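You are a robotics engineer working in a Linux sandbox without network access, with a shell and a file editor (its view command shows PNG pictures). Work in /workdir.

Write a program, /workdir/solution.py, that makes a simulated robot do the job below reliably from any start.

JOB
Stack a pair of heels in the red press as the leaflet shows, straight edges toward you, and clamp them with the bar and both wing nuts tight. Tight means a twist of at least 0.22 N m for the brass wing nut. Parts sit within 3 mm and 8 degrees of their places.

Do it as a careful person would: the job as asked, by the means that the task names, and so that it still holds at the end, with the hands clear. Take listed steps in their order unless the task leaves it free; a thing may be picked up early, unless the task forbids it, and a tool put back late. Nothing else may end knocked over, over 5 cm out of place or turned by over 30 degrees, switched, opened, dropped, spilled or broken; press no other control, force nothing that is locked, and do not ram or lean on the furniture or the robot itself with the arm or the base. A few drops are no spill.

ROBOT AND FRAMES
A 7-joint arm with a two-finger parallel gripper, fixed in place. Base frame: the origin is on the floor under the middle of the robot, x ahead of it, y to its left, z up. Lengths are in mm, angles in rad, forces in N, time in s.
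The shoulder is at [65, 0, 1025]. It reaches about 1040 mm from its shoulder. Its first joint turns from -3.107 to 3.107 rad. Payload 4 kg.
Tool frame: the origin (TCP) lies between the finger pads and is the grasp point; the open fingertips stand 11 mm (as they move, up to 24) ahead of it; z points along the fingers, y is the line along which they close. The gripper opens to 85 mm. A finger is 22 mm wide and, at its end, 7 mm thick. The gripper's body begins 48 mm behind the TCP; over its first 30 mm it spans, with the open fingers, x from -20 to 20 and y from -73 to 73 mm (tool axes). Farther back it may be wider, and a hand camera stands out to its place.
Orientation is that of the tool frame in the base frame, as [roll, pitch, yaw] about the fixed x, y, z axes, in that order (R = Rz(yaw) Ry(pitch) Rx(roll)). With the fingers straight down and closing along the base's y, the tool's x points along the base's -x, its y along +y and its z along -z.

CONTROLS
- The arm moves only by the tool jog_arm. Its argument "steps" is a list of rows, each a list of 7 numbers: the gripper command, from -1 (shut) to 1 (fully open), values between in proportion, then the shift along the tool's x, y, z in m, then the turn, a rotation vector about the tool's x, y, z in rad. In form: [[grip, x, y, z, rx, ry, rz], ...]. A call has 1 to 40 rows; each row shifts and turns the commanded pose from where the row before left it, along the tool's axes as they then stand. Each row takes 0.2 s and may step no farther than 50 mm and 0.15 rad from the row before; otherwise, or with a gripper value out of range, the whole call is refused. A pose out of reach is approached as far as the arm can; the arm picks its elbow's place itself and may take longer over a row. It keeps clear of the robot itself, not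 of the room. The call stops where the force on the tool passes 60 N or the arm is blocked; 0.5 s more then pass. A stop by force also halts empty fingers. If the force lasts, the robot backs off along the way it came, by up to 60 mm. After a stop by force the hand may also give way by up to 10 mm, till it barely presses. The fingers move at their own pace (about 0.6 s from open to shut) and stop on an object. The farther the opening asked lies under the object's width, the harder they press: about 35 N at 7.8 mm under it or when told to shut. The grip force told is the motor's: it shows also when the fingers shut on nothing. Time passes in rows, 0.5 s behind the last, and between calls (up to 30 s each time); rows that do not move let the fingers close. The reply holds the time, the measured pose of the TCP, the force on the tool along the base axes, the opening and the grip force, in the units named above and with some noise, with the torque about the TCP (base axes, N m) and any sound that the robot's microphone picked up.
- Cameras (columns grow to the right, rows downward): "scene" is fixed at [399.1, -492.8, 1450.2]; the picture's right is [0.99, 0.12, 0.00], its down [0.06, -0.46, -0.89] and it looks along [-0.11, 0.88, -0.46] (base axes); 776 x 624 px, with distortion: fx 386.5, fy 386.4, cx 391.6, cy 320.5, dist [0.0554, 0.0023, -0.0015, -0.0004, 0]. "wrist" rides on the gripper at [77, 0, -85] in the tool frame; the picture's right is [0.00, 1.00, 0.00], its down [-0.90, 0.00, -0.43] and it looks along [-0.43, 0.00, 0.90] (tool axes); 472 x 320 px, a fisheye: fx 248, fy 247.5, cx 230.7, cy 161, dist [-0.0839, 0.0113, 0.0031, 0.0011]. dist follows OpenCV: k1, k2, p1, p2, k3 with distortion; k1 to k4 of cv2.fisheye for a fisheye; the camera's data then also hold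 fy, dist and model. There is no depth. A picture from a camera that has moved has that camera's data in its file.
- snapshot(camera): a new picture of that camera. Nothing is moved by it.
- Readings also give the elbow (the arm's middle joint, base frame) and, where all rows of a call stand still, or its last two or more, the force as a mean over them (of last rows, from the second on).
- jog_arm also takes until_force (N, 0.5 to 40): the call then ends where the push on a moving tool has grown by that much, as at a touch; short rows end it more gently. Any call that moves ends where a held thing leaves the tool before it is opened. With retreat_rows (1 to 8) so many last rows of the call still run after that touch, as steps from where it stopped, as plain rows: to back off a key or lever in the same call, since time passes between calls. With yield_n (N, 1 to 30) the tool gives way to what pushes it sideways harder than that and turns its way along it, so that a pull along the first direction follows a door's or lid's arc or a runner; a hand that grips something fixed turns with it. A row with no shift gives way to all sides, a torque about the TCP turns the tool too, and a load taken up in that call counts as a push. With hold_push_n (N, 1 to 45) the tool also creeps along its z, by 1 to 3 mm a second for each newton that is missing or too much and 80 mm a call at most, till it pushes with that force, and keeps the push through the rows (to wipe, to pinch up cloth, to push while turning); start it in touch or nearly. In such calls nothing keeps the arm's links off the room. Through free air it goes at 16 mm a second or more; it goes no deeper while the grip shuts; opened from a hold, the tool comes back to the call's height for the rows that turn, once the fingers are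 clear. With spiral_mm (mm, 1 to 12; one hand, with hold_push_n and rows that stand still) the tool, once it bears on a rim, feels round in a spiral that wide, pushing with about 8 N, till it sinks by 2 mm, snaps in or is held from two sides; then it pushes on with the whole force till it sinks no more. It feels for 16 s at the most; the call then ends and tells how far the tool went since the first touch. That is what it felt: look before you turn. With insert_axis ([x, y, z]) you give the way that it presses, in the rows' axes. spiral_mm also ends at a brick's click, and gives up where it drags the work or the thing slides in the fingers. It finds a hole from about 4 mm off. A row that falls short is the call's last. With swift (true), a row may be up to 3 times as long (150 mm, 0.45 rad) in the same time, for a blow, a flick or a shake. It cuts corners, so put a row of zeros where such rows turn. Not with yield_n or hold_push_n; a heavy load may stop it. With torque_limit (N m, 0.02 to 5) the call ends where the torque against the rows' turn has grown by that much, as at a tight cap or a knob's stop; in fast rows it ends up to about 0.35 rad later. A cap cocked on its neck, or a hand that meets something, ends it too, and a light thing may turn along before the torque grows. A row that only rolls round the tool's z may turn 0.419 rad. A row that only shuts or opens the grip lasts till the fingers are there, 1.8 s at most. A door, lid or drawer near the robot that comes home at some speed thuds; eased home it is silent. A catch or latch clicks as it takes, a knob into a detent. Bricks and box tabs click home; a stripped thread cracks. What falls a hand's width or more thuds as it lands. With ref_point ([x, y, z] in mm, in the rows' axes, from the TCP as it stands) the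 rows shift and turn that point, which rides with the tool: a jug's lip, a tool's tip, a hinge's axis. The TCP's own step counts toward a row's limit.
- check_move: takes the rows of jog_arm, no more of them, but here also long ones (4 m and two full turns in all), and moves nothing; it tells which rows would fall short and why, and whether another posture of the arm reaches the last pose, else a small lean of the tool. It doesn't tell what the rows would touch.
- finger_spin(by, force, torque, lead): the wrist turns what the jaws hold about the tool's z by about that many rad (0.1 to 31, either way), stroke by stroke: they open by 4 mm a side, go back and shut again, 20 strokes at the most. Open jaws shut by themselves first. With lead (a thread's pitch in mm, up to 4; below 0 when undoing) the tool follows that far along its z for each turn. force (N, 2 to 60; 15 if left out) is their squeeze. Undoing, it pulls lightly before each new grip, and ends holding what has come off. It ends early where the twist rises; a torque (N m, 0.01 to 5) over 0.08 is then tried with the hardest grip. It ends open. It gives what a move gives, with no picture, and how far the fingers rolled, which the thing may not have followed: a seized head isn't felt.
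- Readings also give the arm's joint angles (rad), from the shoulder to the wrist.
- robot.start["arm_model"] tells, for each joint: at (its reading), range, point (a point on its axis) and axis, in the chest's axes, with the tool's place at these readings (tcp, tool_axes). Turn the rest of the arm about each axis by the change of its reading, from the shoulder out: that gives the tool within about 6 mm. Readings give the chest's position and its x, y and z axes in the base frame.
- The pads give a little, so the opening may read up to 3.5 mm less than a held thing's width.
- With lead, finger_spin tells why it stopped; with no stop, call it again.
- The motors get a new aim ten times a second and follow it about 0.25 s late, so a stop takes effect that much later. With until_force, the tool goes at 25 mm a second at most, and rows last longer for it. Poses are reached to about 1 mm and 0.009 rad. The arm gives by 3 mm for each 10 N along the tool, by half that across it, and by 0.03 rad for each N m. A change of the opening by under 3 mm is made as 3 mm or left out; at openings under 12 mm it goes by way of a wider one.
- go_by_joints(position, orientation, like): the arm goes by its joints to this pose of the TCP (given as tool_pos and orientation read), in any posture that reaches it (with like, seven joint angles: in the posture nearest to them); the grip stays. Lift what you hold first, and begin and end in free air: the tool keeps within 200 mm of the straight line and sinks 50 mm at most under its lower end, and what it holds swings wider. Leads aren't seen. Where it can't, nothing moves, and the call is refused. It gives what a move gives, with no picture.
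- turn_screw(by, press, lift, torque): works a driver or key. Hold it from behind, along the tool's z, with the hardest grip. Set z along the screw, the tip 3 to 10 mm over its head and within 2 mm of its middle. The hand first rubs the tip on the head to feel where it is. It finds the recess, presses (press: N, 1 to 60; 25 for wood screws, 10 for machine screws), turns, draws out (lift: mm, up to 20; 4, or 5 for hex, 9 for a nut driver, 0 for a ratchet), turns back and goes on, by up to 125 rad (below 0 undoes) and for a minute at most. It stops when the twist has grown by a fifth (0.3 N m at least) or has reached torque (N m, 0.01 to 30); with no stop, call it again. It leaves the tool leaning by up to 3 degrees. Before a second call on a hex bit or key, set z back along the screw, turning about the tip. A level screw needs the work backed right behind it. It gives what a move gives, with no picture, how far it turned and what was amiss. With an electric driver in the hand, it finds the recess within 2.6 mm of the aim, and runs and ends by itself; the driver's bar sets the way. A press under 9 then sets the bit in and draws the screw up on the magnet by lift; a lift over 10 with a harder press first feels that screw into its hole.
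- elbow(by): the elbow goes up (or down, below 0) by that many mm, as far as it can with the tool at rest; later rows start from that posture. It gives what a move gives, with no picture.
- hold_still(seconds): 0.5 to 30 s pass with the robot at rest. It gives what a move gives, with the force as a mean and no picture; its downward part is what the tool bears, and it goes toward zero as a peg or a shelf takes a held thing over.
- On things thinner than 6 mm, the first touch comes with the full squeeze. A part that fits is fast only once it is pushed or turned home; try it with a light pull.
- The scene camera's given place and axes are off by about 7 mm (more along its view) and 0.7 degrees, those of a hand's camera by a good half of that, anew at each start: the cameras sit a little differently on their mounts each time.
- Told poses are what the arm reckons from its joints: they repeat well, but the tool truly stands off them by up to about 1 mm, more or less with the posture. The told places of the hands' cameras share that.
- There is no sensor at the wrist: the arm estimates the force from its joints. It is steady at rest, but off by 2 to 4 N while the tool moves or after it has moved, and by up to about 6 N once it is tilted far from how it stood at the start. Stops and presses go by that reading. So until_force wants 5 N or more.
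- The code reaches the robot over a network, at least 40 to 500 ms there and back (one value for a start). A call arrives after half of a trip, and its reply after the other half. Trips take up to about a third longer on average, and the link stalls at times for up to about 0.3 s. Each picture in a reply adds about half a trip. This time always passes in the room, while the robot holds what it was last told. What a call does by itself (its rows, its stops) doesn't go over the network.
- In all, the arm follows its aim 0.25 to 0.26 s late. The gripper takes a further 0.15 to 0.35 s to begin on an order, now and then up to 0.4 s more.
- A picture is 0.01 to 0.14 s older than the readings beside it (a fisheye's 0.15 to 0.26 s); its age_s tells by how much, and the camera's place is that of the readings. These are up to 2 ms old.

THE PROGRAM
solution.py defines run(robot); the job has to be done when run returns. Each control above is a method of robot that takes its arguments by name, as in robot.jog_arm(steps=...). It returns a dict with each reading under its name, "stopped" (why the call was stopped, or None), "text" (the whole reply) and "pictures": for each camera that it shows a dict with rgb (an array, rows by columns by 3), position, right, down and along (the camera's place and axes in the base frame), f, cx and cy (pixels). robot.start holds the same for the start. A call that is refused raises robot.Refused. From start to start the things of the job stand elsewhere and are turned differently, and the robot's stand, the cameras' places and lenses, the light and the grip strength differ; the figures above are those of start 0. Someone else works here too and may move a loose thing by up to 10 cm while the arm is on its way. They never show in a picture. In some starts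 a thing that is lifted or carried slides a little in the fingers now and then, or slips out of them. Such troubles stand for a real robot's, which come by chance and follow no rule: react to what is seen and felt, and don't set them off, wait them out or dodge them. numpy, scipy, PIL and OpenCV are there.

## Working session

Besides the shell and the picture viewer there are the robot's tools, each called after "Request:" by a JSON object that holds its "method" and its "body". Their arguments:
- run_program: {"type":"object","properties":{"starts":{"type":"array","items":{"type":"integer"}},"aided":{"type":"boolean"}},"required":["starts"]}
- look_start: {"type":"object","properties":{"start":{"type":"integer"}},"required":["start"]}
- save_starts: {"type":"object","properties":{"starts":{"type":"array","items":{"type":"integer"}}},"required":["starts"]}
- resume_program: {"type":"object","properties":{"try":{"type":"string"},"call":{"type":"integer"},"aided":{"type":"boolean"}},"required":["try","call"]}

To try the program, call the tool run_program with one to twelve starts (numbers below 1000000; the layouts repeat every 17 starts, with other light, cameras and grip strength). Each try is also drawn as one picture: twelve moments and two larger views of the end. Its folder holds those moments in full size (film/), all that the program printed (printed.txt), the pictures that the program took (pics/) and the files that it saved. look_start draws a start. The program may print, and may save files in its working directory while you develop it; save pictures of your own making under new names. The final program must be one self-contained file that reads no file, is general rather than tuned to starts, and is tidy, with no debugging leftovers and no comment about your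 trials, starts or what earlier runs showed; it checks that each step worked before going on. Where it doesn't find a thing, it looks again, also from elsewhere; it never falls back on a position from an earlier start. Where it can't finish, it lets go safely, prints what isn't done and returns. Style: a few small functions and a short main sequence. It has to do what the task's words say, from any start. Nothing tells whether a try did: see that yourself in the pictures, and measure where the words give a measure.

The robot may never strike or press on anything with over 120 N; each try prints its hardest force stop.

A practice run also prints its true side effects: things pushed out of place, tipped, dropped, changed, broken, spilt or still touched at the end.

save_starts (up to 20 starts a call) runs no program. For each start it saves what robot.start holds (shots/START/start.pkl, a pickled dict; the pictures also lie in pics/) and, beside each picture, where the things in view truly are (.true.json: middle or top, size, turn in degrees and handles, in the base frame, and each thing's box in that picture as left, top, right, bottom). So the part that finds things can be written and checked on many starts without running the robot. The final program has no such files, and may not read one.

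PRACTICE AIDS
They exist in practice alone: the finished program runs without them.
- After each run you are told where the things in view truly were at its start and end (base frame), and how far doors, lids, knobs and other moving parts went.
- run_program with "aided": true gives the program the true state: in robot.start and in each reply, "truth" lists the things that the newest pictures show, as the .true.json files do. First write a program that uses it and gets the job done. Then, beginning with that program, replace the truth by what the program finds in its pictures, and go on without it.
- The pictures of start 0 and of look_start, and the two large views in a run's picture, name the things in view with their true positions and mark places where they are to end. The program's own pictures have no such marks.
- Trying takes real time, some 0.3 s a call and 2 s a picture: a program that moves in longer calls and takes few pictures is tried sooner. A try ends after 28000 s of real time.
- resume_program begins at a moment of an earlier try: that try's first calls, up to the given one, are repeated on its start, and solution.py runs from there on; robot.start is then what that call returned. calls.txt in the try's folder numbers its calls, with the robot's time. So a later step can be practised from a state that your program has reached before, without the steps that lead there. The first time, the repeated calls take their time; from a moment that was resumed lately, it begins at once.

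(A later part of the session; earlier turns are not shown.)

```bash
cd /workdir/dev; wc -l src/*.py; cat src/f_bench.py
```

```text
   64 src/a_geom.py
  168 src/b_view.py
   76 src/c_model.py
  147 src/d_hand.py
   95 src/e_press.py
  271 src/f_bench.py
  322 src/g_handle.py
  156 src/h_nuts.py
   63 src/i_main.py
 1362 total


# ---------------------------------------------------------------- what lies on the bench

@dataclass(eq=False)
class Part:
    """`share` tells how much of its outline was found in the picture."""
    kind: str
    pose: np.ndarray
    share: float = 1.0

    @property
    def corners(self):
        return carry(self.pose, MODELS[self.kind].body)

    @property
    def middle(self):
        return carry(self.pose, [0, 0, MODELS[self.kind].body[:, 2].max() / 2])

    @property
    def on_its_side(self):
        return self.kind == "nut" and self.pose[2, 2] < 0.7

    @property
    def place(self):
        """The frame that it rests on."""
        if self.kind != "nut":
            return self.pose
        frame = upright(self.pose @ pose(z=10 * self.on_its_side))
        return raised(frame, self.corners[:, 2].min() - frame[2, 3])


def likenesses(rgb, grey):
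    """For each name of COLOURS, how likely each cell is to show it."""
    red, green, blue = np.moveaxis(np.log((rgb + 4) / (grey + 4)), -1, 0)
    tones = np.dstack([(red + green + blue) / 3, red - green, green - blue])
    doubt = np.array([np.sum(((tones - colour) / [0.2, 0.12, 0.12]) ** 2, -1) for colour in COLOURS.values()])
    odds = np.exp(doubt.min(0) - doubt)
    return dict(zip(COLOURS, odds / odds.sum(0)))


def fits(view, kind, guesses, slack, **options):
    """Parts fitted to a picture from each of some guesses, the best first."""
    parts = [Part(kind, *refine(view, MODELS[kind].edges, guess, slack(guess), **options)) for guess in guesses]
    return sorted(parts, key=lambda part: -part.share)


def resting(guess):
    """How far the pose of a part that rests on the bench may be off."""
    return [4, 4, 0.2, 0, 0.1 * (guess[2, 2] < 0.7), 0.15]


def askew(guess):
    return [5, 5, 6, 0.2, 0.2, 0.15]


def lying_at(place):
    """A nut on its side lies level, has rolled onto one of its wings, or has dipped onto both."""
    return [place @ pose(z=HUB * np.cos(dip), rx=PI / 2 + dip) @ pose(z=-10, rz=roll)
            for roll, dip in ((0, 0), (-0.37, 0), (0.37, 0), (0, 0.51))]


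def postures(part):
    return [Part(part.kind, T) for T in (lying_at(part.place) if part.on_its_side else [part.place])]


def guesses_at(kind, spot):
    """The poses that a part may have whose outline shows at a spot."""
    under = spot @ pose(z=-LIFT)
    if kind == "bar":
        return [under @ pose(x) for x in range(-24, 25, 8)]
    places = [under @ pose(rz=turn) for turn in (0, 0.3, -0.3, PI)]
    return [T for place in places for T in (place, *lying_at(place))] if kind == "nut" else places


def distance(points, corners):
    """About how far the nearest of some points lies outside a convex body."""
    faces = ConvexHull(corners).equations
    return (points @ faces[:, :3].T + faces[:, 3]).max(1).min()


class Bench:
    """The press and what lies or stands round it.

    `frame` is the press frame, let down to the bench. Parts of the `fallen` kinds may lie anywhere and anyhow.
    `misses` are the tool poses at which a grasp has failed.
    """
    MIDDLE, HALF, CELL = (-55, 50), (410, 275), 2.5      # the stretch of bench that is searched

    def __init__(self, press):
        self.press, self.frame = press, raised(press, -PLATE)
        self.loose, self.placed, self.fallen, self.misses = [], [], set(), []
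        self.columns = self.MIDDLE[0] + np.arange(-self.HALF[0], self.HALF[0] + 1, self.CELL)
        self.paper_from, self.leaflets = np.full(len(self.columns), np.inf), []

    def local(self, T):
        return (inv(self.frame) @ T)[:3, 3]

    def bears(self, part):
        """Whether a part lies flat on the bench."""
        return self.local(part.place)[2] < 3 and part.place[2, 2] > 0.998

    def room(self, points, but=None):
        """How far some points stay from everything on the bench, up to 40."""
        unseen = prism(box(100, self.HALF[1]) + self.MIDDLE - [self.HALF[0] + 100, 0], -PLATE, 50)
        bodies = [carry(self.press, body) for body in [*PRESS_BODIES, unseen]] + self.leaflets
        bodies += [part.corners for part in self.loose + self.placed if part is not but]
        near = [points[np.all((body.min(0) - 40 < points) & (points < body.max(0) + 40), 1)] for body in bodies]
        return min([40 if points[:, 2].min() > self.frame[2, 3] - 2.5 else 0]
                   + [distance(some, body) for some, body in zip(near, bodies) if len(some)])

    def colours(self, view):
        """A picture as maps of the bench: the likenesses, the cells beside the plate, and the cells' places."""
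        rgb, seen, points = view.flatten(self.frame @ pose(*self.MIDDLE, LIFT), self.HALF, self.CELL)
        x, y, _ = np.moveaxis(carry(inv(self.frame), points), -1, 0)
        ray = view.pose[:3, 3] - points
        seen &= ray[..., 2] > 0.62 * np.linalg.norm(ray, axis=-1)
        bare = (abs(x) > 124) | (abs(y) > 49)
        maps = likenesses(rgb, np.median(rgb[seen & bare & (y < 175)], 0))
        return {name: likeness * seen for name, likeness in maps.items()}, bare, points

    def see_leaflets(self, view):
        """The leaflets stand behind the press like tents; finds their front feet."""
        maps, _, points = self.colours(view)
        y = carry(inv(self.frame), points)[..., 1]
        white = ndimage.binary_closing((maps["bar"] > 0.6) & (y > 120) & (self.columns < 320), np.ones((5, 5)))
        paper = ndimage.binary_opening(white, np.ones((4, 12)))
        self.paper_from = np.minimum(self.paper_from, np.where(paper, y, np.inf).min(0))
        feet = self.paper_from < ndimage.minimum_filter1d(self.paper_from, 49) + 8
        runs, count = ndimage.label(ndimage.binary_dilation(feet, np.ones(25)))
        self.leaflets = []
        for foot in (feet & (runs == run + 1) for run in range(count)):
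            if foot.sum() > 20:
                line = np.polyfit(self.columns[foot], self.paper_from[foot], 1)
                self.leaflets.append(carry(self.frame, [(x, np.polyval(line, x) + y, z)
                                                        for x in self.columns[foot][[0, -1]] for y, z in TENT]))

    def explains(self, view, kind, point):
        """Whether what shows at a point is a part that is in the press already, or a print on a leaflet."""
        ray = np.linspace(point, view.pose[:3, 3], 100)
        return (any(np.linalg.norm(ray - part.middle, axis=1).min() < 14 for part in self.placed if part.kind == kind)
                or any(distance(ray, leaflet) < -12 for leaflet in self.leaflets))

    def absurd(self, part):
        """Whether a part, as it was fitted, would stand on its head or lie inside the bench, plate or stack."""
        bodies = [carry(self.press, PRESS_BODIES[0])] + [placed.corners for placed in self.placed]
        return (part.pose[2, 2] < -0.7 or self.local(part.pose)[2] < -8
                or any(distance(part.corners + [0, 0, 3], body) < -2 for body in bodies))

    def settle(self, view, part):
        """Draws a fitted part toward the camera till it lies on the bench or the plate, not in it."""
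        x, y, z = carry(inv(self.press), part.corners).T
        sunk = -PLATE - z.min() if z.min() < 4 - PLATE else -z[(abs(x) < 124) & (abs(y) < 49)].min(initial=0)
        ray = (view.pose - part.pose)[:3, 3]
        return replace(part, pose=pose(*ray * max(0, sunk) / ray[2]) @ part.pose)

    def fit_fallen(self, view, kind, spot):
        """The fit of a part that may lie on or lean against something."""
        ray = (view.pose - spot)[:3, 3] / (view.pose - spot)[2, 3]
        tilts = [(0, 0)] if kind == "nut" else [(0, 0), (0.45, 0), (-0.45, 0), (0, 0.45), (0, -0.45)]
        guesses = [guess for height, (rx, ry) in product((0, 12, 21, 30, 52), tilts)
                   for guess in guesses_at(kind, pose(*ray * height) @ spot @ pose(rx=rx, ry=ry))]
        rough = [part.pose for part in fits(view, kind, guesses, askew, reaches=(7, 3)) if not self.absurd(part)]
        return self.settle(view, min(fits(view, kind, rough[:8] or [spot], askew), key=self.absurd))

    def sight(self, view):
        """The loose parts that a picture shows."""
        maps, bare, points = self.colours(view)
        for kind, model in MODELS.items():
            turns = np.arange(0, PI, PI / 45) if kind == "bar" else np.arange(0, 2 * PI, PI / 12)
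            found = spots(maps[kind] * (bare | (kind in self.fallen)), model.outlines, points, 8, turns, 0.3)
            for spot in [spot for _, spot in found if not self.explains(view, kind, spot[:3, 3])][:4]:
                part = fits(view, kind, guesses_at(kind, spot), resting)[0]
                if kind in self.fallen and (part.share < 0.85 or self.absurd(part)):
                    other = self.fit_fallen(view, kind, spot)
                    part = other if other.share > part.share + 0.1 or self.absurd(part) else part
                if part.share > 0.6 and not self.explains(view, kind, part.middle):
                    yield part

    def refit(self, view, part):
        guesses = [posture.pose for posture in postures(part)]
        if self.bears(part):
            return fits(view, part.kind, guesses, resting)[0]
        return self.settle(view, fits(view, part.kind, guesses, askew)[0])

    def add(self, part):
        """Enters a part that was seen, in the stead of what was thought to lie there."""
        self.loose = [old for old in self.loose
                      if np.hypot(*(old.middle - part.middle)[:2]) > 22 and not old.kind == part.kind == "bar"] + [part]

    def take_stock(self, sightings):
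        """Enters the surest of some sightings as the loose parts; true if all parts are accounted for."""
        self.loose = []
        for part in sorted(sightings, key=lambda part: part.share):
            self.add(part)
        wanted = {kind: STOCK.count(kind) - sum(part.kind == kind for part in self.placed) for kind in MODELS}
        self.loose = [part for kind in MODELS
                      for part in [part for part in self.loose[::-1] if part.kind == kind][:wanted[kind]]]
        return sum(part.share > 0.7 for part in self.loose) == sum(wanted.values())


# ---------------------------------------------------------------- getting about

HEIGHTS = (125, 110, 95, 80, 65, 50)      # of the TCP over the bench; the first clears all but the leaflets


def route(bench, start, goal):
    """Way points high over the bench: in from its edge and the leaflets, round with the fingers down, and across."""
    def high(T):
        return raised(T, max(0, HEIGHTS[0] - bench.local(T)[2]))

    def inward(T):
        y = bench.local(T)[1]
        return pose(*bench.frame[:3, 1] * (np.clip(y, -110, 80) - y)) @ T

    start, end = high(start), high(goal)
    if abs(wrap(heading(start) - heading(end))) < 0.2:
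        ways = [inward(start), inward(end)] if apart(start, end) > 40 else []
    else:
        x, y, z = bench.local(inward(start))
        turns = [[pose(*carry(bench.frame, [x * s, y * s, z])) @ downward(heading(T)) for T in (start, end)]
                 for s in np.linspace(1, 0, 6)]
        ways = [inward(start), *next((turn for turn in turns if all(map(in_reach, turn))), turns[-1]), inward(end)]
    return [start] + [T for T, last in zip(ways + [end], [start] + ways) if not np.allclose(T, last)]


def let_down(hand, bench, poses):
    """A row of poses, as low as the hand and its load stay clear, and with gentle slopes."""
    points = np.vstack([hand_points(hand.gap), hand.load.corners])

    def at(T, height):
        return raised(T, height - bench.local(T)[2])

    def lowest(T):
        clear = takewhile(lambda h: in_reach(at(T, h)) and bench.room(carry(at(T, h), points)) > 12, HEIGHTS)
        return min(clear, default=HEIGHTS[0])

    heights, index = np.array([lowest(T) for T in poses]), np.arange(len(poses))
    return [at(T, np.max(heights - 30 * np.maximum(abs(index - i) - 1, 0))) for i, T in enumerate(poses)]


def travel(hand, bench, goal):
    """Goes to a pose over the top of things; a load is carried no higher than it needs to be."""
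    ways = route(bench, hand.aim, goal)
    if not hand.load:
        return hand.go(*ways, *([] if np.allclose(ways[-1], goal) else [goal]))
    across = let_down(hand, bench, hand.path(ways, 25)[len(hand.path(ways[:1], 25)) - 1:])
    hand.complete(hand.path(across[:1], 40) + across + between(across[-1], goal, 0, 25))


def survey(hand, bench):
    """Looks over the bench afresh from above, and from further places while a part is missing."""
    hand.opening, sightings = 85, []
    home = looking_at(bench.frame[:3, 3], 360, heading(bench.frame) - PI / 2, 0.2)
    for i, (x, y) in enumerate([(-190, -90), (-190, 100), (170, 100), (170, -90), (0, -170), (310, -140),
                                (310, 200), (0, 120), (-280, 200), (-360, -100)]):
        goal = looking_at(carry(bench.frame, [x, y, 0]), 360, heading(bench.frame) - PI / 2, 0.2)
        travel(hand, bench, next(filter(in_reach, between(home, goal, 0, 15)[::-1]), home))
        view = hand.look()
        if i in (1, 2):
            bench.see_leaflets(view)
        sightings += bench.sight(view)
        if bench.take_stock(sightings) and i >= 3:
            break


def withdraw(hand, bench):
    """Goes high over the press, with the elbow up."""
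    home = looking_at(carry(bench.frame, [0, -40, 0]), 330, bearing(bench.frame) + PI, 0.2)
    travel(hand, bench, home)
    hand.unwind(home)
```

```bash
cd /workdir/dev; cat src/g_handle.py
```

```text
# ---------------------------------------------------------------- taking and putting down

@dataclass
class Grasp:
    """A way to hold a part. The pads meet it round `at`, in the frame that the part rests on."""
    at: tuple
    yaw: float
    width: float
    lean: float = 0.0
    height: float = 1.0      # of the fingers' lowest corner
    play: float = 10.0       # how much wider the jaws come down
    follow: float = 0.0      # the share of a lying nut's roll that the hand takes on
    doubt: float = 4.5       # how far the shut jaws may be off the width

    def tool(self, part, up=0.0):
        T = pose(ry=-self.follow * part.pose[2, 0]) @ downward(self.yaw, self.lean)
        T[:2, 3] = self.at - carry(T, [-7 * np.sign(self.lean), 0, fingertip(self.width) - 4])[:2]
        T[2, 3] = self.height + up - carry(T, hand_points(self.width))[:, 2].min()
        return part.place @ T


BY_WING_TIPS = Grasp((0, -7), PI / 2, 38, height=-0.5, play=7, follow=0.55)
BY_HUB = Grasp((0, 0), 0, 2 * HUB, height=2.5)


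def square_grasp(kind, yaw):
    """The grasp with which a lift or the bar goes into the press."""
    if kind == "bar":
        return Grasp((-9 * np.cos(yaw), 0), yaw, 34, height=2)
    return Grasp((0, (LAYERS[kind] - 25) / 2), yaw, LAYERS[kind] + 29)


def wanted_grasps(part, side):
    """The grasps that get a part on its way to one side of the press."""
    if part.kind == "nut":
        return [BY_WING_TIPS] if part.on_its_side else [BY_HUB, replace(BY_HUB, yaw=PI)]
    yaws = (0, PI) if part.kind == "bar" else [PI * (side > 0)]
    return [replace(square_grasp(part.kind, yaw), play=play) for play in (10, 6) for yaw in yaws]


def any_grasps(part, on_bench):
    """All the grasps that will do to move a part, the surest first."""
    if part.kind == "bar":
        grasps = [Grasp((0, 0), 0, 34, height=height) for height in (2, 7)]
    elif part.kind == "nut" and part.on_its_side:
        grasps = [replace(BY_WING_TIPS, at=(0, y), doubt=15) for y in (-4.5, -9, 0)]
        grasps += [Grasp((x, 0), 0, 21, height=0, doubt=15) for x in (-10, 10)]    # a finger jams between the wings
    elif part.kind == "nut":
        grasps = [BY_HUB] + [Grasp((0, 0), PI / 2, 38, height=height) for height in (6, 14)]
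    else:
        radius = LAYERS[part.kind]
        corner = np.hypot(0.936 * radius, 29)
        grasps = [square_grasp(part.kind, 0), Grasp((0, -2), PI / 2, 2 * radius)]
        for side in (-1, 1):
            way = np.array([side * 0.936 * radius, -29]) / corner
            grasps += [Grasp([0, 2] + way * (corner - radius) / 2, np.arctan2(way[0], -way[1]), corner + radius)]
    if not on_bench:
        grasps += [replace(grasp, height=2.5) for grasp in grasps if grasp.height < 2]
    return [replace(grasp, yaw=grasp.yaw + turn, lean=lean, play=play)
            for lean, play, grasp, turn in product((0, 0.3, -0.3, 0.55, 0.8, 1.0), (10, 5), grasps, (0, PI))]


def workable(bench, grasp, part, but, margin, spare=0.0):
    """Whether the arm reaches a grasp, the hand finds room there, and it has not failed before."""
    T = grasp.tool(part)
    points = [carry(raised(T, up), hand_points(grasp.width + grasp.play)) for up in (0, 12)]
    return (in_reach(T, spare) and in_reach(raised(T, 110), spare) and bench.room(np.vstack(points), but) > margin
            and not any(np.all(abs(T - miss) < [0.22, 0.22, 0.22, 5]) for miss in bench.misses))


def look_again(hand, bench, part):
    """Fits a part anew from close by; false if it is not there."""
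    seen = bench.refit(hand.look(), part)
    note("near", part.kind, seen.share, six(inv(part.pose) @ seen.pose))
    if seen.share > 0.4:
        part.pose = seen.pose
    return seen.share > 0.4


def close_in(hand, bench, part, grasp):
    """Comes down over a part, looking at it on the way; false if things no longer lie as planned."""
    hand.opening = grasp.width + grasp.play
    travel(hand, bench, raised(grasp.tool(part), 105))
    view = hand.look()
    bench.loose.remove(part)
    for seen in sorted([*bench.sight(view), bench.refit(view, part)], key=lambda seen: seen.share):
        if seen.share > (0.5 if apart(seen.place, part.place) < 20 else 0.7):
            bench.add(seen)
    same = [seen for seen in bench.loose if seen.kind == part.kind and apart(seen.place, part.place) < 20
            and seen.on_its_side == part.on_its_side]
    if not same:
        note("not there", part.kind)
        bench.misses.append(grasp.tool(part))
        if len(bench.loose + bench.placed) < len(STOCK):
            survey(hand, bench)
        return False
    turn = wrap(heading(same[0].place) - heading(part.place))
    either_way = part.kind in ("bar", "nut") and not part.on_its_side
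    part.pose = same[0].pose @ pose(rz=PI * (either_way and abs(turn) > PI / 2))
    bench.loose[bench.loose.index(same[0])] = part
    if not workable(bench, grasp, part, part, 1.0):
        note("not workable", part.kind, six(inv(bench.frame) @ part.pose))
        return False
    travel(hand, bench, raised(grasp.tool(part), 105))
    hand.go(grasp.tool(part, 30))
    if not look_again(hand, bench, part):
        bench.misses.append(grasp.tool(part))
        return False
    return True


def take(hand, bench, part, grasp):
    """Picks a part up; false if it has to be planned anew."""
    if not close_in(hand, bench, part, grasp):
        return False
    goal, roll = grasp.tool(part), part.pose[2, 0]
    hand.go(grasp.tool(part, 20))
    touched = hand.feel(grasp.tool(part, -14 * (bench.bears(part) and grasp.height < 5)), pace=3)
    level = carry(inv(part.place) @ hand.pose, hand_points(hand.gap))[:, 2].min() + 0.3 if touched else 0.0
    if level > 4:
        note("missed", part.kind, level, six(inv(bench.frame) @ goal))
        bench.misses.append(goal)
    else:
        hand.go(grasp.tool(part, level))
    if level > 4 or grasp.follow and look_again(hand, bench, part) and abs(part.pose[2, 0] - roll) > 0.17:
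        note("backing off")
        hand.go(grasp.tool(part, 30))
        return False
    hand.grip(grasp.width - 20)      # the full grip, yet jaws that lose their load do not snap shut on a pin
    note("took", part.kind, "level", level, "gap", hand.gap, grasp.width, "at", six(inv(bench.frame) @ part.pose).round(), hand.reply["t"])
    bench.loose.remove(part)
    if abs(hand.gap - grasp.width) > grasp.doubt:
        bench.misses.append(goal)
        hand.grip(grasp.width + grasp.play)
        raise Trouble(f"the {part.kind} part is not in the fingers")
    hand.load, hand.taken_at = Part(part.kind, inv(hand.pose) @ raised(part.pose, level)), hand.pose
    hand.load.pose[1, 3] = (inv(goal) @ part.pose)[1, 3]
    return True


def let_go(hand, by=12):
    """Opens the jaws by so much and rises; gives the part as it was left."""
    part = Part(hand.load.kind, hand.pose @ hand.load.pose)
    hand.load = None
    hand.grip(hand.gap + by)
    hand.go(raised(hand.aim, 45))
    return part


def touch_down(hand, goal):
    """Lowers the load till it bears; it may have slid in the fingers, but not by much."""
    hand.feel(raised(goal, -10), force=5)
    if hand.pose[2, 3] > goal[2, 3] + 8:
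        raise Trouble(f"something lies where the {hand.load.kind} part was to go")


def put_down(hand, bench, goal):
    travel(hand, bench, raised(goal, 20))
    touch_down(hand, goal)
    bench.loose.append(let_go(hand))


def free_places(bench, near, away=0.0):
    """Places on the bench, first those that lie about so far away from a pose."""
    places = [bench.frame @ pose(x, y) for x, y in product(range(-270, 271, 30), range(-135, 111, 35))]
    return sorted(places, key=lambda place: abs(apart(place, near) - away))


def shift(hand, bench, part, wanted):
    """Moves a part to where the wanted grasp can be had; false if it cannot be taken."""
    here = part.place
    spots = [Part(part.kind, pose(*place[:3, 3], rz=heading(here) + turn) @ inv(here) @ part.pose)
             for place, turn in product(free_places(bench, here, 60), sorted(np.arange(-PI, PI, PI / 6), key=abs))]
    for margin, space in ((4, 25), (4, 10), (1.5, 10)):
        grasps = [grasp for grasp in any_grasps(part, bench.bears(part)) if workable(bench, grasp, part, part, margin)]
        roomy = [moved for moved in spots if grasps and bench.room(moved.corners, part) > space
                 and all(workable(bench, wanted, lying, part, 2 * margin, 0.2) for lying in postures(moved))]
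        for grasp, moved in product(grasps, roomy):
            if workable(bench, grasp, moved, part, margin + 2, 0.1):
                note("shift", part.kind, "yaw", grasp.yaw, "w", grasp.width, "lean", grasp.lean, bench.local(here)[:2], bench.local(moved.place)[:2], margin, space)
                if take(hand, bench, part, grasp):
                    put_down(hand, bench, moved.place @ inv(part.place) @ hand.taken_at)
                return True
    return False


def pushes(bench, part):
    """Ways to push a part with the shut fingers: the room that it gains, and the tool's start and end."""
    foot = np.r_[part.middle[:2], max(part.corners[:, 2].min(), bench.frame[2, 3])]
    for yaw, aside, up in product(np.arange(0, 2 * PI, PI / 8), (0, -12, 12), (2.5, 5, 14)):
        line = pose(*foot, rz=yaw) @ pose(0, aside, up)
        x, y, z = carry(inv(line), part.corners).T
        met, way = (abs(y) < 7) & (z > 3), line[:3, 0]
        if not met.any() or bench.room(np.vstack([part.corners + way * s for s in (9, 18, 27)]) + [0, 0, 4], part) < -2:
            continue
        for turn in (PI / 2, -PI / 2, 0, PI):
            track = [line @ pose(x[abs(y) < 14].min() - 14 + s, 0, fingertip(0)) @ downward(turn) for s in range(0, 56, 11)]
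            if (in_reach(track[0]) and in_reach(track[-1])
                    and np.all(abs(bench.local(track[-1])[:2] - [0, -25]) < [300, 150])
                    and bench.room(np.vstack([carry(T, hand_points(0)) for T in track]), part) > 1.5):
                yield bench.room(part.corners + way * 45 + [0, 0, 4], part) - up - abs(aside) / 2, track[0], track[-1]


def nudge(hand, bench, part):
    """Pushes a part that cannot be taken out into the open; false if there is no way."""
    _, start, end = max(pushes(bench, part), key=lambda push: push[0], default=(0, None, None))
    if start is None:
        return False
    note("nudge", part.kind, six(inv(bench.frame) @ part.pose), six(inv(bench.frame) @ start), bench.local(end))
    hand.opening = 0
    travel(hand, bench, raised(start, 25))
    if not hand.feel(start, pace=3):
        hand.feel(end, force=10, pace=4)
    survey(hand, bench)
    return True


def fetch(hand, bench, kind, side):
    """Takes a part of a kind with a wanted grasp, moving it first if need be. Fallen parts go first."""
    bench.fallen &= {kind}
    for _ in range(10):
        parts = sorted((part for part in bench.loose if part.kind == kind),
                       key=lambda part: (bench.bears(part), part.on_its_side, apart(part.pose, bench.frame)))
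        parts = [part for part in parts if not bench.bears(part)] or parts
        plan = next(((part, grasp) for part in parts for grasp in wanted_grasps(part, side)
                     if bench.bears(part) and workable(bench, grasp, part, part, 2.5)), None)
        if plan and take(hand, bench, *plan):
            return
        if not (plan or any(shift(hand, bench, part, wanted_grasps(part, side)[0]) for part in parts)
                or any(nudge(hand, bench, part) for part in parts)):
            break
    raise Trouble(f"no {kind} part was found that can be taken")


# ---------------------------------------------------------------- into the press

def see_plate(view, bench, side):
    """The press's pose by one end of its plate."""
    edges = PLATE_EDGES.where(side * PLATE_EDGES.points[:, 0] > 20)
    press, share = refine(view, edges, bench.press, [2, 2, 1, 0.002, 0.002, 0.005])
    if share < 0.4:
        raise Trouble("the press is not seen well")
    return press


def see_load(hand, view):
    """Fits the load anew: it may have slid in the fingers, and rubber squashes between them."""
    load, edges = hand.load, MODELS[hand.load.kind].edges
    if load.kind != "nut":
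        x, y, _ = carry(load.pose, edges.points).T
        in_view = view.shows(edges.seen(view, hand.pose @ load.pose)[1])
        edges = edges.where(in_view & (x > -45) & ((abs(x) > 15) | (abs(y) < 12)))
        edges = replace(edges, points=edges.points * [1, min(1, hand.gap / square_grasp(load.kind, 0).width), 1])
    T, share = refine(view, edges, hand.pose @ load.pose, [3, 1, 0.7, 0.02, 0.03, 0.05], least=1)
    slid = max((refine(view, edges, hand.pose @ pose(x, 0, z) @ load.pose, [4, 1, 3, 0.02, 0.05, 0.05], least=1)
                for x in range(-12, 13, 3) for z in (0, 4)), key=lambda found: found[1])
    note(" load", share, slid[1], six(inv(hand.pose @ load.pose) @ T)[:3], six(inv(hand.pose @ load.pose) @ slid[0]))
    if slid[1] > share + 0.2:
        T, share = slid
        load.pose = inv(hand.pose) @ T
    if share < 0.45:
        raise Trouble(f"the {load.kind} part is not seen well in the fingers")
    return inv(hand.pose) @ T


def line_up(hand, bench, seat, height):
    """Brings the load right over its seat (press frame) by looking at both; gives the seat's pose."""
    held, target, lag = hand.load.pose, bench.press @ seat, np.zeros(2)
    travel(hand, bench, raised(target, height + 18 - seat[2, 3]) @ inv(held))
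    for clearance in (14, 6, 6, 6, 6):
        goal = pose(*lag) @ raised(target, height + clearance - seat[2, 3]) @ inv(held)
        hand.go(raised(goal, 4), goal)
        view, lag = hand.look(), (goal - hand.pose)[:2, 3]
        target = see_plate(view, bench, np.sign(bench.local(view.pose)[0])) @ seat
        held = see_load(hand, view)
        off = inv(target) @ hand.pose @ held
        note(" line_up", "off", six(off), "lag", lag)
        if clearance < 10 and np.hypot(*off[:2, 3]) < 0.6 and abs(heading(off)) < 0.015:
            break
    hand.load.pose = held
    return target


def turned_to(hand, seat, side):
    """A seat, half a turn round if need be, in which the load has the camera standing out to one side."""
    return seat @ pose(rz=PI * round(heading(downward(PI * (side > 0)) @ hand.load.pose) / PI))


def fell_home(bench, kind, seat):
    """Whether a part that left the fingers has landed on its seat."""
    for part in bench.loose:
        off = inv(bench.press @ seat) @ part.pose
        square = off[2, 2] > 0.99 and abs(off[0, 1]) < 0.08 and (kind == "bar" or off[0, 0] > 0)
        if part.kind == kind and square and np.hypot(*off[:2, 3]) < 2.5 and -5 < off[2, 3] < 3:
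            bench.loose.remove(part)
            bench.placed.append(part)
            return True
    return False


def stack(hand, bench, kind, side):
    """Slides a lift down its two pins, or the bar down the studs."""
    seat, top = pose(side * HEEL_X, 0, [*LAYERS, "bar"].index(kind) * LIFT), PIN_TOP
    if kind == "bar":
        seat[0, 3], top = 0, STUD_TOP
    if fell_home(bench, kind, seat):
        return
    fetch(hand, bench, kind, side)
    for _ in range(2):
        target = line_up(hand, bench, turned_to(hand, seat, side), top)
        hand.feel(raised(hand.aim, seat[2, 3] - top - 14), force=10)
        if (inv(target) @ hand.pose @ hand.load.pose)[2, 3] > top - seat[2, 3] - 4:
            hand.follow([hand.aim] * 2, hold_push_n=10, spiral_mm=4)
            note("spiral")
        off = inv(target) @ hand.pose @ hand.load.pose
        note("down", kind, side, six(off), hand.reply["wrist_force"], hand.reply["t"])
        if abs(off[2, 3]) < 4.5:
            bench.placed.append(let_go(hand))
            return
    raise Trouble(f"the {kind} part did not slide down to its seat")
```

```bash
cd /workdir/dev; cat src/a_geom.py src/b_view.py src/c_model.py src/i_main.py; cat lib.py; cat ../runs/066_start1033/printed.txt | tail -30
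```

```text
"""Stack a pair of heels in the red press and clamp them with the bar and the two wing nuts.

Lengths are in mm and angles in rad. A pose is a 4 x 4 matrix, in the base frame unless named
otherwise. The press frame lies on the plate, x along the pins and y away from the robot.
"""
from contextlib import suppress
from dataclasses import dataclass, replace
from itertools import product, takewhile

import cv2
import numpy as np
from scipy import ndimage
from scipy.optimize import least_squares
from scipy.spatial import ConvexHull
from scipy.spatial.transform import Rotation

PI = np.pi
inv = np.linalg.inv


class Trouble(Exception):
    """A step did not work out."""


# ---------------------------------------------------------------- poses

def pose(x=0.0, y=0.0, z=0.0, rx=0.0, ry=0.0, rz=0.0):
    T = np.eye(4)
    T[:3, :3] = Rotation.from_euler("xyz", [rx, ry, rz]).as_matrix()
    T[:3, 3] = x, y, z
    return T


def carry(T, points):
    return np.asarray(points, float) @ T[:3, :3].T + T[:3, 3]


def raised(T, by):
    return pose(z=by) @ T


def wrap(angle):
    return (angle + PI) % (2 * PI) - PI


def heading(T):
    """The turn about the vertical, read from the y axis."""
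    return np.arctan2(-T[0, 1], T[1, 1])


def upright(T):
    """The frame at a pose whose z points straight up and whose x keeps its direction."""
    return pose(*T[:3, 3], rz=np.arctan2(T[1, 0], T[0, 0]))


def apart(A, B):
    """The horizontal distance of two poses."""
    return np.hypot(*(A - B)[:2, 3])


def downward(yaw=0.0, lean=0.0):
    """Fingers down and closing along y, the camera toward -x; a lean above 0 lifts the camera."""
    return pose(rz=yaw) @ pose(ry=PI + lean)


# ---------------------------------------------------------------- pictures

class View:
    """A picture with its camera. `mount` corrects the told pose of the camera."""

    def __init__(self, picture, offset=0.0, mount=np.eye(4)):
        self.lens = picture
        self.rgb = ndimage.gaussian_filter(picture["rgb"].astype(np.float32), (0.5, 0.5, 0))
        self.told = np.eye(4)
        axes = np.transpose([picture["right"], picture["down"], picture["along"]])
        self.told[:3, :3] = Rotation.from_matrix(axes).as_matrix()
        self.told[:3, 3] = np.asarray(picture["position"]) - offset
        self.pose = self.told @ mount

    def project(self, points):
        lens, k = self.lens, self.lens["dist"]
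        x, y, z = np.moveaxis(carry(inv(self.pose), points), -1, 0)
        if lens["model"] == "fisheye":
            radius = np.hypot(x, y) + 1e-9
            angle = np.minimum(np.arctan2(radius, z), 1.5)
            scale = angle * np.polyval([*k[3::-1], 1], angle ** 2) / radius
        else:
            z = np.maximum(z, 1e-3)
            scale = np.polyval([k[1], k[0], 1], np.minimum((x * x + y * y) / z ** 2, 4)) / z
        return np.stack([lens["f"] * x * scale + lens["cx"], lens["fy"] * y * scale + lens["cy"]], -1)

    def sample(self, pixels):
        at = [pixels[..., 1], pixels[..., 0]]
        return np.stack([ndimage.map_coordinates(self.rgb[..., c], at, order=1, mode="nearest")
                         for c in range(3)], -1)

    def shows(self, pixels, past_fingers=False):
        """Which pixels lie in the picture and, if asked, clear of the open fingers."""
        rows, columns = self.rgb.shape[:2]
        u, v = pixels[..., 0], pixels[..., 1]
        good = (u > 2) & (u < columns - 3) & (v > 2) & (v < rows - 3)
        if self.lens["model"] == "fisheye":
            good &= np.hypot(u - self.lens["cx"], v - self.lens["cy"]) < 0.93 * self.lens["f"]
            if past_fingers:
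                good &= (v < 0.58 * rows) | ((abs(u - self.lens["cx"]) < 0.12 * columns) & (v < 0.88 * rows))
        return good

    def flatten(self, frame, half, step):
        """The picture laid onto the xy plane of a frame, the part that it covers, and the cells' places."""
        x, y = np.meshgrid(*(np.arange(-h, h + step / 2, step) for h in half))
        points = carry(frame, np.dstack([x, y, 0 * x]))
        pixels = self.project(points)
        return self.sample(pixels), self.shows(pixels, past_fingers=True), points


@dataclass
class Edges:
    """Points on a thing's edges with their outward normals, in the thing's frame.

    `step` is the change of colour on crossing outward (zero: any). `depth` is the height of the
    wall under the point, whose foot makes the outline wherever that wall faces the camera.
    `painted` marks the middle of a thin line, where the colour steps there and back.
    """
    points: np.ndarray
    normals: np.ndarray
    step: np.ndarray
    depth: np.ndarray
    painted: np.ndarray

    def __add__(self, other):
        return Edges(*(np.concatenate(pair) for pair in zip(vars(self).values(), vars(other).values())))

    def where(self, keep):
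        return Edges(*(values[keep] for values in vars(self).values()))

    def seen(self, view, T):
        """The outline's points in the thing's frame, their pixels and their normals in the picture."""
        eye = (inv(T) @ view.pose)[:3, 3]
        facing = np.sum((eye - self.points) * self.normals, 1) > 0
        points = self.points - np.outer(facing * self.depth, [0, 0, 1])
        pixels = view.project(carry(T, points))
        along = view.project(carry(T, points + 0.2 * np.cross([0, 0, 1], self.normals))) - pixels
        across = along[:, ::-1] * [-1, 1]
        return points, pixels, across / np.linalg.norm(across, axis=1, keepdims=True)


class Solid:
    """A thing of one colour made of convex pieces, seen by its silhouette and by the rim of its bore."""

    def __init__(self, pieces, bore, step):
        self.pieces, self.bore = pieces, bore
        self.points, self.step, self.painted = np.vstack(pieces), np.array([step], float), np.array([False])

    def seen(self, view, T):
        hulls = [ConvexHull(view.project(carry(T, piece))) for piece in self.pieces]
        points, normals = [], []
        for piece, hull in zip(self.pieces, hulls):
            for (a, b), line in zip(piece[hull.simplices], hull.equations):
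                count = int(np.linalg.norm(b - a) / 1.5) + 1
                points += [a + (b - a) * (i + 0.5) / count for i in range(count)]
                normals += [line[:2]] * count
        pixels = view.project(carry(T, points))
        outside = np.min([(pixels @ h.equations[:, :2].T + h.equations[:, 2]).max(1) for h in hulls], 0) > -0.1
        outline = np.array(points)[outside], pixels[outside], np.array(normals)[outside]
        eye = (inv(T) @ view.pose)[:3, 3]
        if eye[2] < np.hypot(*eye[:2]):
            return outline
        points, pixels, normals = self.bore.seen(view, T)
        return [np.vstack(pair) for pair in zip(outline, (points, pixels, -normals))]


def rim(corners, z=0.0, step=(0, 0, 0), depth=0.0, spacing=3.0, most=50, painted=False):
    """The edges of a polygon whose corners run counter-clockwise."""
    points, normals = [], []
    for a, b in zip(corners, np.roll(corners, -1, 0)):
        side = np.subtract(b, a)
        count = np.clip(round(np.hypot(*side) / spacing), 1, most)
        points += [[*(a + side * (i + 0.5) / count), z] for i in range(count)]
        normals += [np.array([side[1], -side[0], 0]) / np.hypot(*side)] * count
    return Edges(np.array(points), np.array(normals), np.tile(step, (len(points), 1)).astype(float),
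                 np.full(len(points), float(depth)), np.full(len(points), painted))


def contrast(change, step):
    """How well changes of colour match the steps that are expected."""
    return np.where(step.any(-1), np.sum(change * step, -1), np.linalg.norm(change, axis=-1) / 1.7)


def match(view, edges, T, reach):
    """Look up to `reach` pixels across each edge: the points, the pixels found and the normals."""
    points, pixels, normals = edges.seen(view, T)
    offsets = np.arange(-reach - 0.75, reach + 0.8, 0.25)
    colours = view.sample(pixels[:, None] + offsets[:, None] * normals[:, None])
    strength = contrast(colours[:, 4:] - colours[:, :-4], edges.step[:, None])
    strength, offsets = ndimage.gaussian_filter1d(strength, 1.5, axis=1), offsets[2:-2]
    strength = np.where(edges.painted[:, None], -4 * np.gradient(strength, axis=1), strength)
    peak = (strength[:, 1:-1] >= strength[:, :-2]) & (strength[:, 1:-1] > strength[:, 2:])
    merit = peak * strength[:, 1:-1] * np.exp(-0.5 * (offsets[1:-1] / reach) ** 2)
    best = merit.argmax(1) + 1
    before, top, after = (strength[np.arange(len(best)), best + i] for i in (-1, 0, 1))
    shift = offsets[best] + 0.125 * (before - after) / np.minimum(before - 2 * top + after, -1e-6)
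    good = (merit.max(1) > 1.5) & view.shows(pixels)
    return points[good], (pixels + shift[:, None] * normals)[good], normals[good]


def misfit(view, T, points, pixels, normals):
    return np.sum((view.project(carry(T, points)) - pixels) * normals, 1)


def softened(errors, usual):
    """Errors with those far beyond the usual size cut down."""
    return np.sign(errors) * usual * np.sqrt(np.log1p((errors / usual) ** 2))


def refine(view, edges, T, slack, reaches=(4, 2, 1.5), least=0.5):
    """Fits a pose to a picture; `slack` is how far it may be off along and about its upright frame's axes.

    Returns the pose and the share of the edges in view that agree with it; the `least` share counts as in view.
    """
    frame, tilt, scaled = upright(T), inv(upright(T)) @ T, np.zeros(6)

    def moved(s):
        return frame @ pose(*s * slack) @ tilt

    for reach in reaches:
        found = match(view, edges, moved(scaled), reach)
        scaled = least_squares(lambda s: np.r_[softened(misfit(view, moved(s), *found), 0.25 * reach), s],
                               scaled, xtol=1e-3, ftol=1e-3).x
    T = moved(scaled)
    in_view = view.shows(edges.seen(view, T)[1]).sum()
    return T, np.sum(abs(misfit(view, T, *found)) < 0.7) / max(in_view, least * len(edges.points))



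# ---------------------------------------------------------------- the things

PLATE, LIFT, BAR, HUB = 12.0, 8.0, 12.0, 8.5      # thicknesses, and the radius of a nut's hub
HEEL_X, STUD_X = 39.0, 96.0                       # where heels and studs stand on the plate
PIN_TOP, STUD_TOP = 31.0, 52.0
LAYERS = {"cream": 30.0, "orange": 28.5, "brown": 27.0, "black": 25.5}   # radii, lowest lift first
WING = np.array([(7, 2.8), (11.7, 2.8), (18.9, 11), (18.9, 18.3), (16.6, 20.8), (11.5, 20.6), (6.8, 10)])
STOCK = [*LAYERS, *LAYERS, "bar", "nut", "nut"]
TENT = [(0, 0), (96, 265), (193, 0)]              # a standing leaflet, seen from its side

# Colours against the bench top, as logarithms: brightness, red over green, green over blue.
COLOURS = {"bench": (0, 0, 0), "shade": (-0.3, 0, 0), "press": (-0.33, 0.64, 0.03),
           "cream": (0.3, 0.09, 0.22), "orange": (-0.2, 0.45, 0.54), "brown": (-0.55, 0.33, 0.17),
           "black": (-0.83, 0, -0.04), "bar": (0.28, -0.04, -0.04), "nut": (-0.15, 0.19, 0.72)}
BRIGHTER, GREENER, BLUER = np.full(3, 1 / 3), np.array([0, 1.0, 0]), np.array([-0.7, 0, 0.7])


def box(x, y):
    return np.array([(x, -y), (x, y), (-x, y), (-x, -y)], float)


def circle(x, y, radius, count=12):
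    angles = PI / 6 + np.arange(count) * 2 * PI / count
    return np.c_[x + radius * np.cos(angles), y + radius * np.sin(angles)]


def heel(radius, grown=0.0):
    """The outline of a lift: the origin between its holes, the straight edge toward -y."""
    angles, corner = np.linspace(0, PI, 25), 0.936 * radius + grown
    back = np.c_[np.cos(angles), np.sin(angles)] * (radius + grown) + [0, 2]
    return np.vstack([back, [(-corner, -27 - grown), (corner, -27 - grown)]])


def prism(outline, low, high):
    return np.array([(*corner, z) for corner in outline for z in (low, high)])


def join(edges):
    return sum(edges[1:], edges[0])


@dataclass
class Model:
    """A kind of part: the outlines that it may show from above, points on its faces, and its edges."""
    outlines: list
    body: np.ndarray
    edges: object


def flat_part(outline, thickness, hole_x, hole_radius):
    holes = [rim(circle(x, 0, hole_radius), thickness, BRIGHTER) for x in (-hole_x, hole_x)]
    sides = rim(outline, thickness, depth=thickness, spacing=4, most=14)
    body = prism([*outline, *sides.points[:, :2], *sides.points[::2, :2] * [1, 0.3]], 0, thickness)
    return Model([outline], body, join([sides, *holes]))


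def wing_nut():
    """Its frame stands under the hub, z up the bore and x along the wings."""
    wings = [prism(WING * [side, 1], -1.6, 1.6)[:, [0, 2, 1]] for side in (-1, 1)]
    solid = Solid([prism(circle(0, 0, HUB - 0.2, 16), 0, 10), *wings], rim(circle(0, 0, 4.2, 16), 10), BLUER)
    half = np.vstack([(HUB, 0), WING[1:]]) - [0, 10]
    quarter = np.array([(19, 2), (9, 3), (4, HUB)])
    upright = np.vstack([quarter, quarter[::-1] * [-1, 1], -quarter, quarter[::-1] * [1, -1]])
    return Model([np.vstack([half * [1, -1], -half[::-1]]), upright], solid.points, solid)


MODELS = {**{kind: flat_part(heel(radius), LIFT, 13, 2.4) for kind, radius in LAYERS.items()},
          "bar": flat_part(box(113, 17), BAR, STUD_X, 5.15), "nut": wing_nut()}
PLATE_EDGES = join([rim(box(124.9, 49.9), -2.2, GREENER, 7, spacing=6)]
                   + [rim(circle(x, y, 5.1, 6), 3.1, -GREENER, spacing=2) for x, y in box(111, 37)])
EMPTY_PRESS = join([PLATE_EDGES] + [rim(heel(30, 1.7) + [x, 0], 0, GREENER, painted=True) for x in (-HEEL_X, HEEL_X)])
PRESS_BODIES = ([prism(box(125, 50), -PLATE, 0)] + [prism(circle(x, y, 6, 6), 0, 4) for x, y in box(111, 37)]
                + [prism(box(15, 2) + [side * HEEL_X, 0], 0, PIN_TOP) for side in (-1, 1)]
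                + [prism(circle(side * STUD_X, 0, 4.5, 6), 0, STUD_TOP) for side in (-1, 1)])


# ---------------------------------------------------------------- the job

STEPS = ([(stack, kind, side) for kind in LAYERS for side in SIDES] + [(stack, "bar", -1)]
         + [(step, side) for side in SIDES for step in (start_nut, run_down)] + [(tighten, SNUG), (tighten, TIGHT)])


def clear_hand(hand, bench):
    """Puts back what is still in the fingers and gets the hand out of the way."""
    hand.follow([hand.aim] * 3)
    if hand.load and hand.gap > hand.opening + 2 and not hand.feel(raised(hand.aim, 30), force=20, pace=3):
        travel(hand, bench, raised(hand.taken_at, 20))
        hand.feel(raised(hand.taken_at, -10), force=5)
    hand.load = None
    hand.grip(max(hand.gap + 10, 30))
    withdraw(hand, bench)


def back_off(hand):
    """Sets down whatever could not be put back, right where it is, and lifts the open hand clear."""
    with suppress(Trouble, hand.robot.Refused):
        if hand.load:
            hand.feel(raised(hand.aim, -150), force=5, pace=4)
    hand.load = None
    with suppress(hand.robot.Refused):
        hand.grip(max(hand.gap + 10, 30))
        hand.feel(raised(hand.aim, 60), force=20, pace=4)


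def insist(step, hand, bench, *details):
    """Does a step; after a trouble it frees the hand, looks over the bench anew and tries again."""
    for troubles in range(8):
        try:
            if troubles:
                clear_hand(hand, bench)
                survey(hand, bench)
            elif abs(hand.reply["joint angles"][2]) > 0.6:
                withdraw(hand, bench)
            return step(hand, bench, *details)
        except (Trouble, hand.robot.Refused) as trouble:
            print(f"{step.__name__} {details}: {trouble}")
            bench.fallen = {details[0] if step is stack else "nut"}
            keep(f"trouble{ncalls()}", hand, bench)
    clear_hand(hand, bench)
    raise Trouble("a step failed again and again")


def run(robot):
    hand, to_do = Hand(counted(robot)), list(STEPS)
    try:
        bench = Bench(calibrate(hand, find_press(hand)))
        insist(survey, hand, bench)
        note([(p.kind, *bench.local(p.place)[:2].round().astype(int).tolist()) for p in bench.loose])
        while to_do:
            keep(f"step{len(STEPS) - len(to_do)}", hand, bench)
            insist(to_do[0][0], hand, bench, *to_do[0][1:])
            to_do.pop(0)
        withdraw(hand, bench)
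        print("Done: both heels are stacked and clamped.")
    except (Trouble, robot.Refused) as trouble:
        print(f"Stopped, as {trouble}. Not done:", [(step.__name__, *details) for step, *details in to_do])
        back_off(hand)
import glob, pickle, os, sys
_d=os.path.dirname(os.path.abspath(__file__))
for _f in sorted(glob.glob(_d+'/src/*.py')): exec(compile(open(_f).read(),_f,'exec'))
from vis import load, save, grid
np.set_printoptions(precision=2,suppress=True,linewidth=170)
def six(T): return np.r_[T[:3,3],np.degrees(Rotation.from_matrix(T[:3,:3]).as_euler('xyz'))]
def overlay(view,items,s=3,box=None):
    im=cv2.resize(view.lens['rgb'],None,fx=s,fy=s,interpolation=cv2.INTER_CUBIC)
    for e,T,col in items:
        for u,v in e.seen(view,T)[1]: cv2.circle(im,(int((u+.5)*s*16-8),int((v+.5)*s*16-8)),14,col,-1,cv2.LINE_AA,4)
    if box: im=im[box[1]*s:box[3]*s,box[0]*s:box[2]*s]
    return im
import json
def views(d,who='*'):
    return [pickle.load(open(f,'rb')) for f in sorted(glob.glob(f'{d}/v*_{who}.pkl'))]
def truth(s):
    return json.load(open(sorted(glob.glob(f'{_d}/../shots/{s%17}/pics/*scene*.true.json'))[0]))
def note(*a): print(*a)
def bench_of(path):
    d=pickle.load(open('/workdir/runs/'+path+'.pkl','rb'))
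    bench=Bench(d['press']); bench.paper_from,bench.leaflets=d['paper'],d['leaflets']
    bench.loose=[Part(*p) for p in d['loose']]; bench.placed=[Part(*p) for p in d['placed']]; bench.fallen=d['fallen']
    return bench
def view_of(f):
    d=pickle.load(open(glob.glob('/workdir/runs/'+f+'*.pkl')[0],'rb')); return View(d['pic'],d['offset'],d['mount'])
stack ('cream', 1): the part slipped out of the fingers
  call 82
stack ('cream', 1): the part slipped out of the fingers
  call 111
not there orange
stack ('brown', -1): the part slipped out of the fingers
  call 250
stack ('brown', -1): the part slipped out of the fingers
  call 279
Done: both heels are stacked and clamped.
```

```bash
cd /workdir/dev; cat dbg.py e28.py t37.py mk.sh; ls ../runs/066_start1033/pics | sed -n 50,70p
```

```text
# ---- development only
import pickle
np.set_printoptions(precision=2,suppress=True,linewidth=170)
def six(T): return np.r_[T[:3,3],np.degrees(Rotation.from_matrix(T[:3,:3]).as_euler('xyz'))]
def rep(n,h):
    r=h.reply; print(n,r['t'],six(h.pose),'F',r['wrist_force'],r['torque'],'gap',r['finger_gap'],r['finger_force'],(r['stopped'] or '')[:70],[l for l in r['text'].split('\n') if 'ound' in l and 'stopped' not in l])
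_look=Hand.look; _n=[0]
def _lk(self):
    import sys
    v=_look(self); _n[0]+=1; who=sys._getframe(1).f_code.co_name
    pickle.dump(dict(pic=v.lens,offset=self.offset,mount=self.mount,pose=self.pose,gap=self.gap,t=self.reply['t'],who=who),open(f'v{_n[0]:03d}_{who}.pkl','wb'))
    return v
Hand.look=_lk
def note(*a):  # QUIET
    t=' '.join(str(round(x,2) if isinstance(x,float) else x) for x in a)
    open('notes.txt','a').write(t+'\n')
    if t.startswith(('missed','nudge','spiral','not ',)): print(t[:130],flush=True)
def dump(name,**k): pickle.dump(k,open(name+'.pkl','wb'))
def ncalls():
    return _calls[0]
_calls=[0]
def counted(robot):
    class R:
        def __getattr__(self,k):
            f=getattr(robot,k)
            if k in('start','Refused'): return f
            def g(*a,**kw):
                _calls[0]+=1
                r=f(*a,**kw)
                import sys
                if k!='snapshot':
                    st=np.array(kw.get('steps',[[0]*7]))
                    who='<'.join(sys._getframe(i).f_code.co_name for i in (3,4))
                    open('log.txt','a').write(f"{_calls[0]} {r['t']} {who} {k[:3]} n{len(st)} d{(st[:,1:4].sum(0)*1000).round(1).tolist()} { {a:round(b,2) for a,b in kw.items() if isinstance(b,(int,float))} } {r['tool_pos']} F{r['wrist_force']} T{r['torque']} g{r['finger_gap']}/{r['finger_force']} {(r['stopped'] or '')[:90]} {[l for l in r['text'].split(chr(10)) if l.startswith(('mean force','sound','heard'))]}\n")
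                return r
            return g
    return R()
def keep(name,hand,bench):
    if name.startswith('trouble'): print('  call',ncalls())
    note('KEEP',name,ncalls(),hand.reply['t'])
    dump('state_'+name,mount=hand.mount,offset=hand.offset,opening=hand.opening,aim=hand.aim,press=bench.press,paper=bench.paper_from,leaflets=bench.leaflets,
         loose=[(p.kind,p.pose) for p in bench.loose],placed=[(p.kind,p.pose) for p in bench.placed],calls=ncalls(),load=hand.load and (hand.load.kind,hand.load.pose),taken_at=hand.taken_at,fallen=bench.fallen)
def restore(robot,path):
    d=pickle.load(open('/workdir/runs/'+path+'.pkl','rb'))
    hand=Hand.__new__(Hand); hand.robot=counted(robot); hand.load=Part(*d['load']) if d.get('load') else None; hand.taken_at=d.get('taken_at'); hand.read(robot.start); _calls[0]=d.get('calls',0)
    hand.mount,hand.offset,hand.opening=d['mount'],d['offset'],d['opening']
    if 'aim' in d: hand.aim=d['aim']
    bench=Bench(d['press'])
    if 'paper' in d: bench.paper_from,bench.leaflets=d['paper'],d['leaflets']
    bench.loose=[Part(*p) for p in d['loose']]; bench.placed=[Part(*p) for p in d['placed']]
    bench.fallen=d.get('fallen',set())
    return hand,bench

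CASES={'064_start1012/state_trouble526':[(start_nut,1)],
       '059_start1000/state_step9':[(start_nut,-1),(start_nut,1)]}
def run(robot):
    def off(k): return np.linalg.norm(pickle.load(open('/workdir/runs/'+k+'.pkl','rb'))['aim'][:3,3]-robot.start['tool_pos'])
    k=min(CASES,key=off); print(k,off(k))
    hand,bench=restore(robot,k)
    for step,*d in CASES[k]:
        insist(step,hand,bench,*d)
    print(''.join(l[:130].rstrip()+'\n' for l in open('notes.txt') if l.startswith(('shift','took','stand','nudge','not','miss','pulled'))))
from lib import *
run=sys.argv[1]; b=bench_of(run+'/'+sys.argv[2]); x,y=map(float,sys.argv[3].split(',')); b.fallen={'nut'}; ims=[]
for n in sys.argv[4:]:
    v=view_of(f'{run}/v{n}'); u=v.project(carry(b.frame,[x,y,8])).astype(int)
    ps=[p for p in b.sight(v) if p.kind=='nut']
    print(n,[(round(p.share,2),six(inv(b.frame)@p.pose).round().tolist()) for p in ps])
    u=np.clip(u,35,[437,285])
    a=overlay(v,[],s=6,box=(u[0]-35,u[1]-35,u[0]+35,u[1]+35)); c=overlay(v,[(MODELS['nut'].edges,p.pose,(0,255,0)) for p in ps],s=6,box=(u[0]-35,u[1]-35,u[0]+35,u[1]+35))
    ims.append(np.vstack([a,c]))
cv2.imwrite('/tmp/a.png',np.hstack(ims)[...,::-1])
#!/bin/sh
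cd /workdir/dev; cat src/*.py "$@" > ../solution.py; python3 -m py_compile ../solution.py
120_wrist.png
123_wrist.json
123_wrist.png
127_wrist.json
127_wrist.png
131_wrist.json
131_wrist.png
146_wrist.json
146_wrist.png
150_wrist.json
150_wrist.png
153_wrist.json
153_wrist.png
157_wrist.json
157_wrist.png
161_wrist.json
161_wrist.png
165_wrist.json
165_wrist.png
178_wrist.json
178_wrist.png
```

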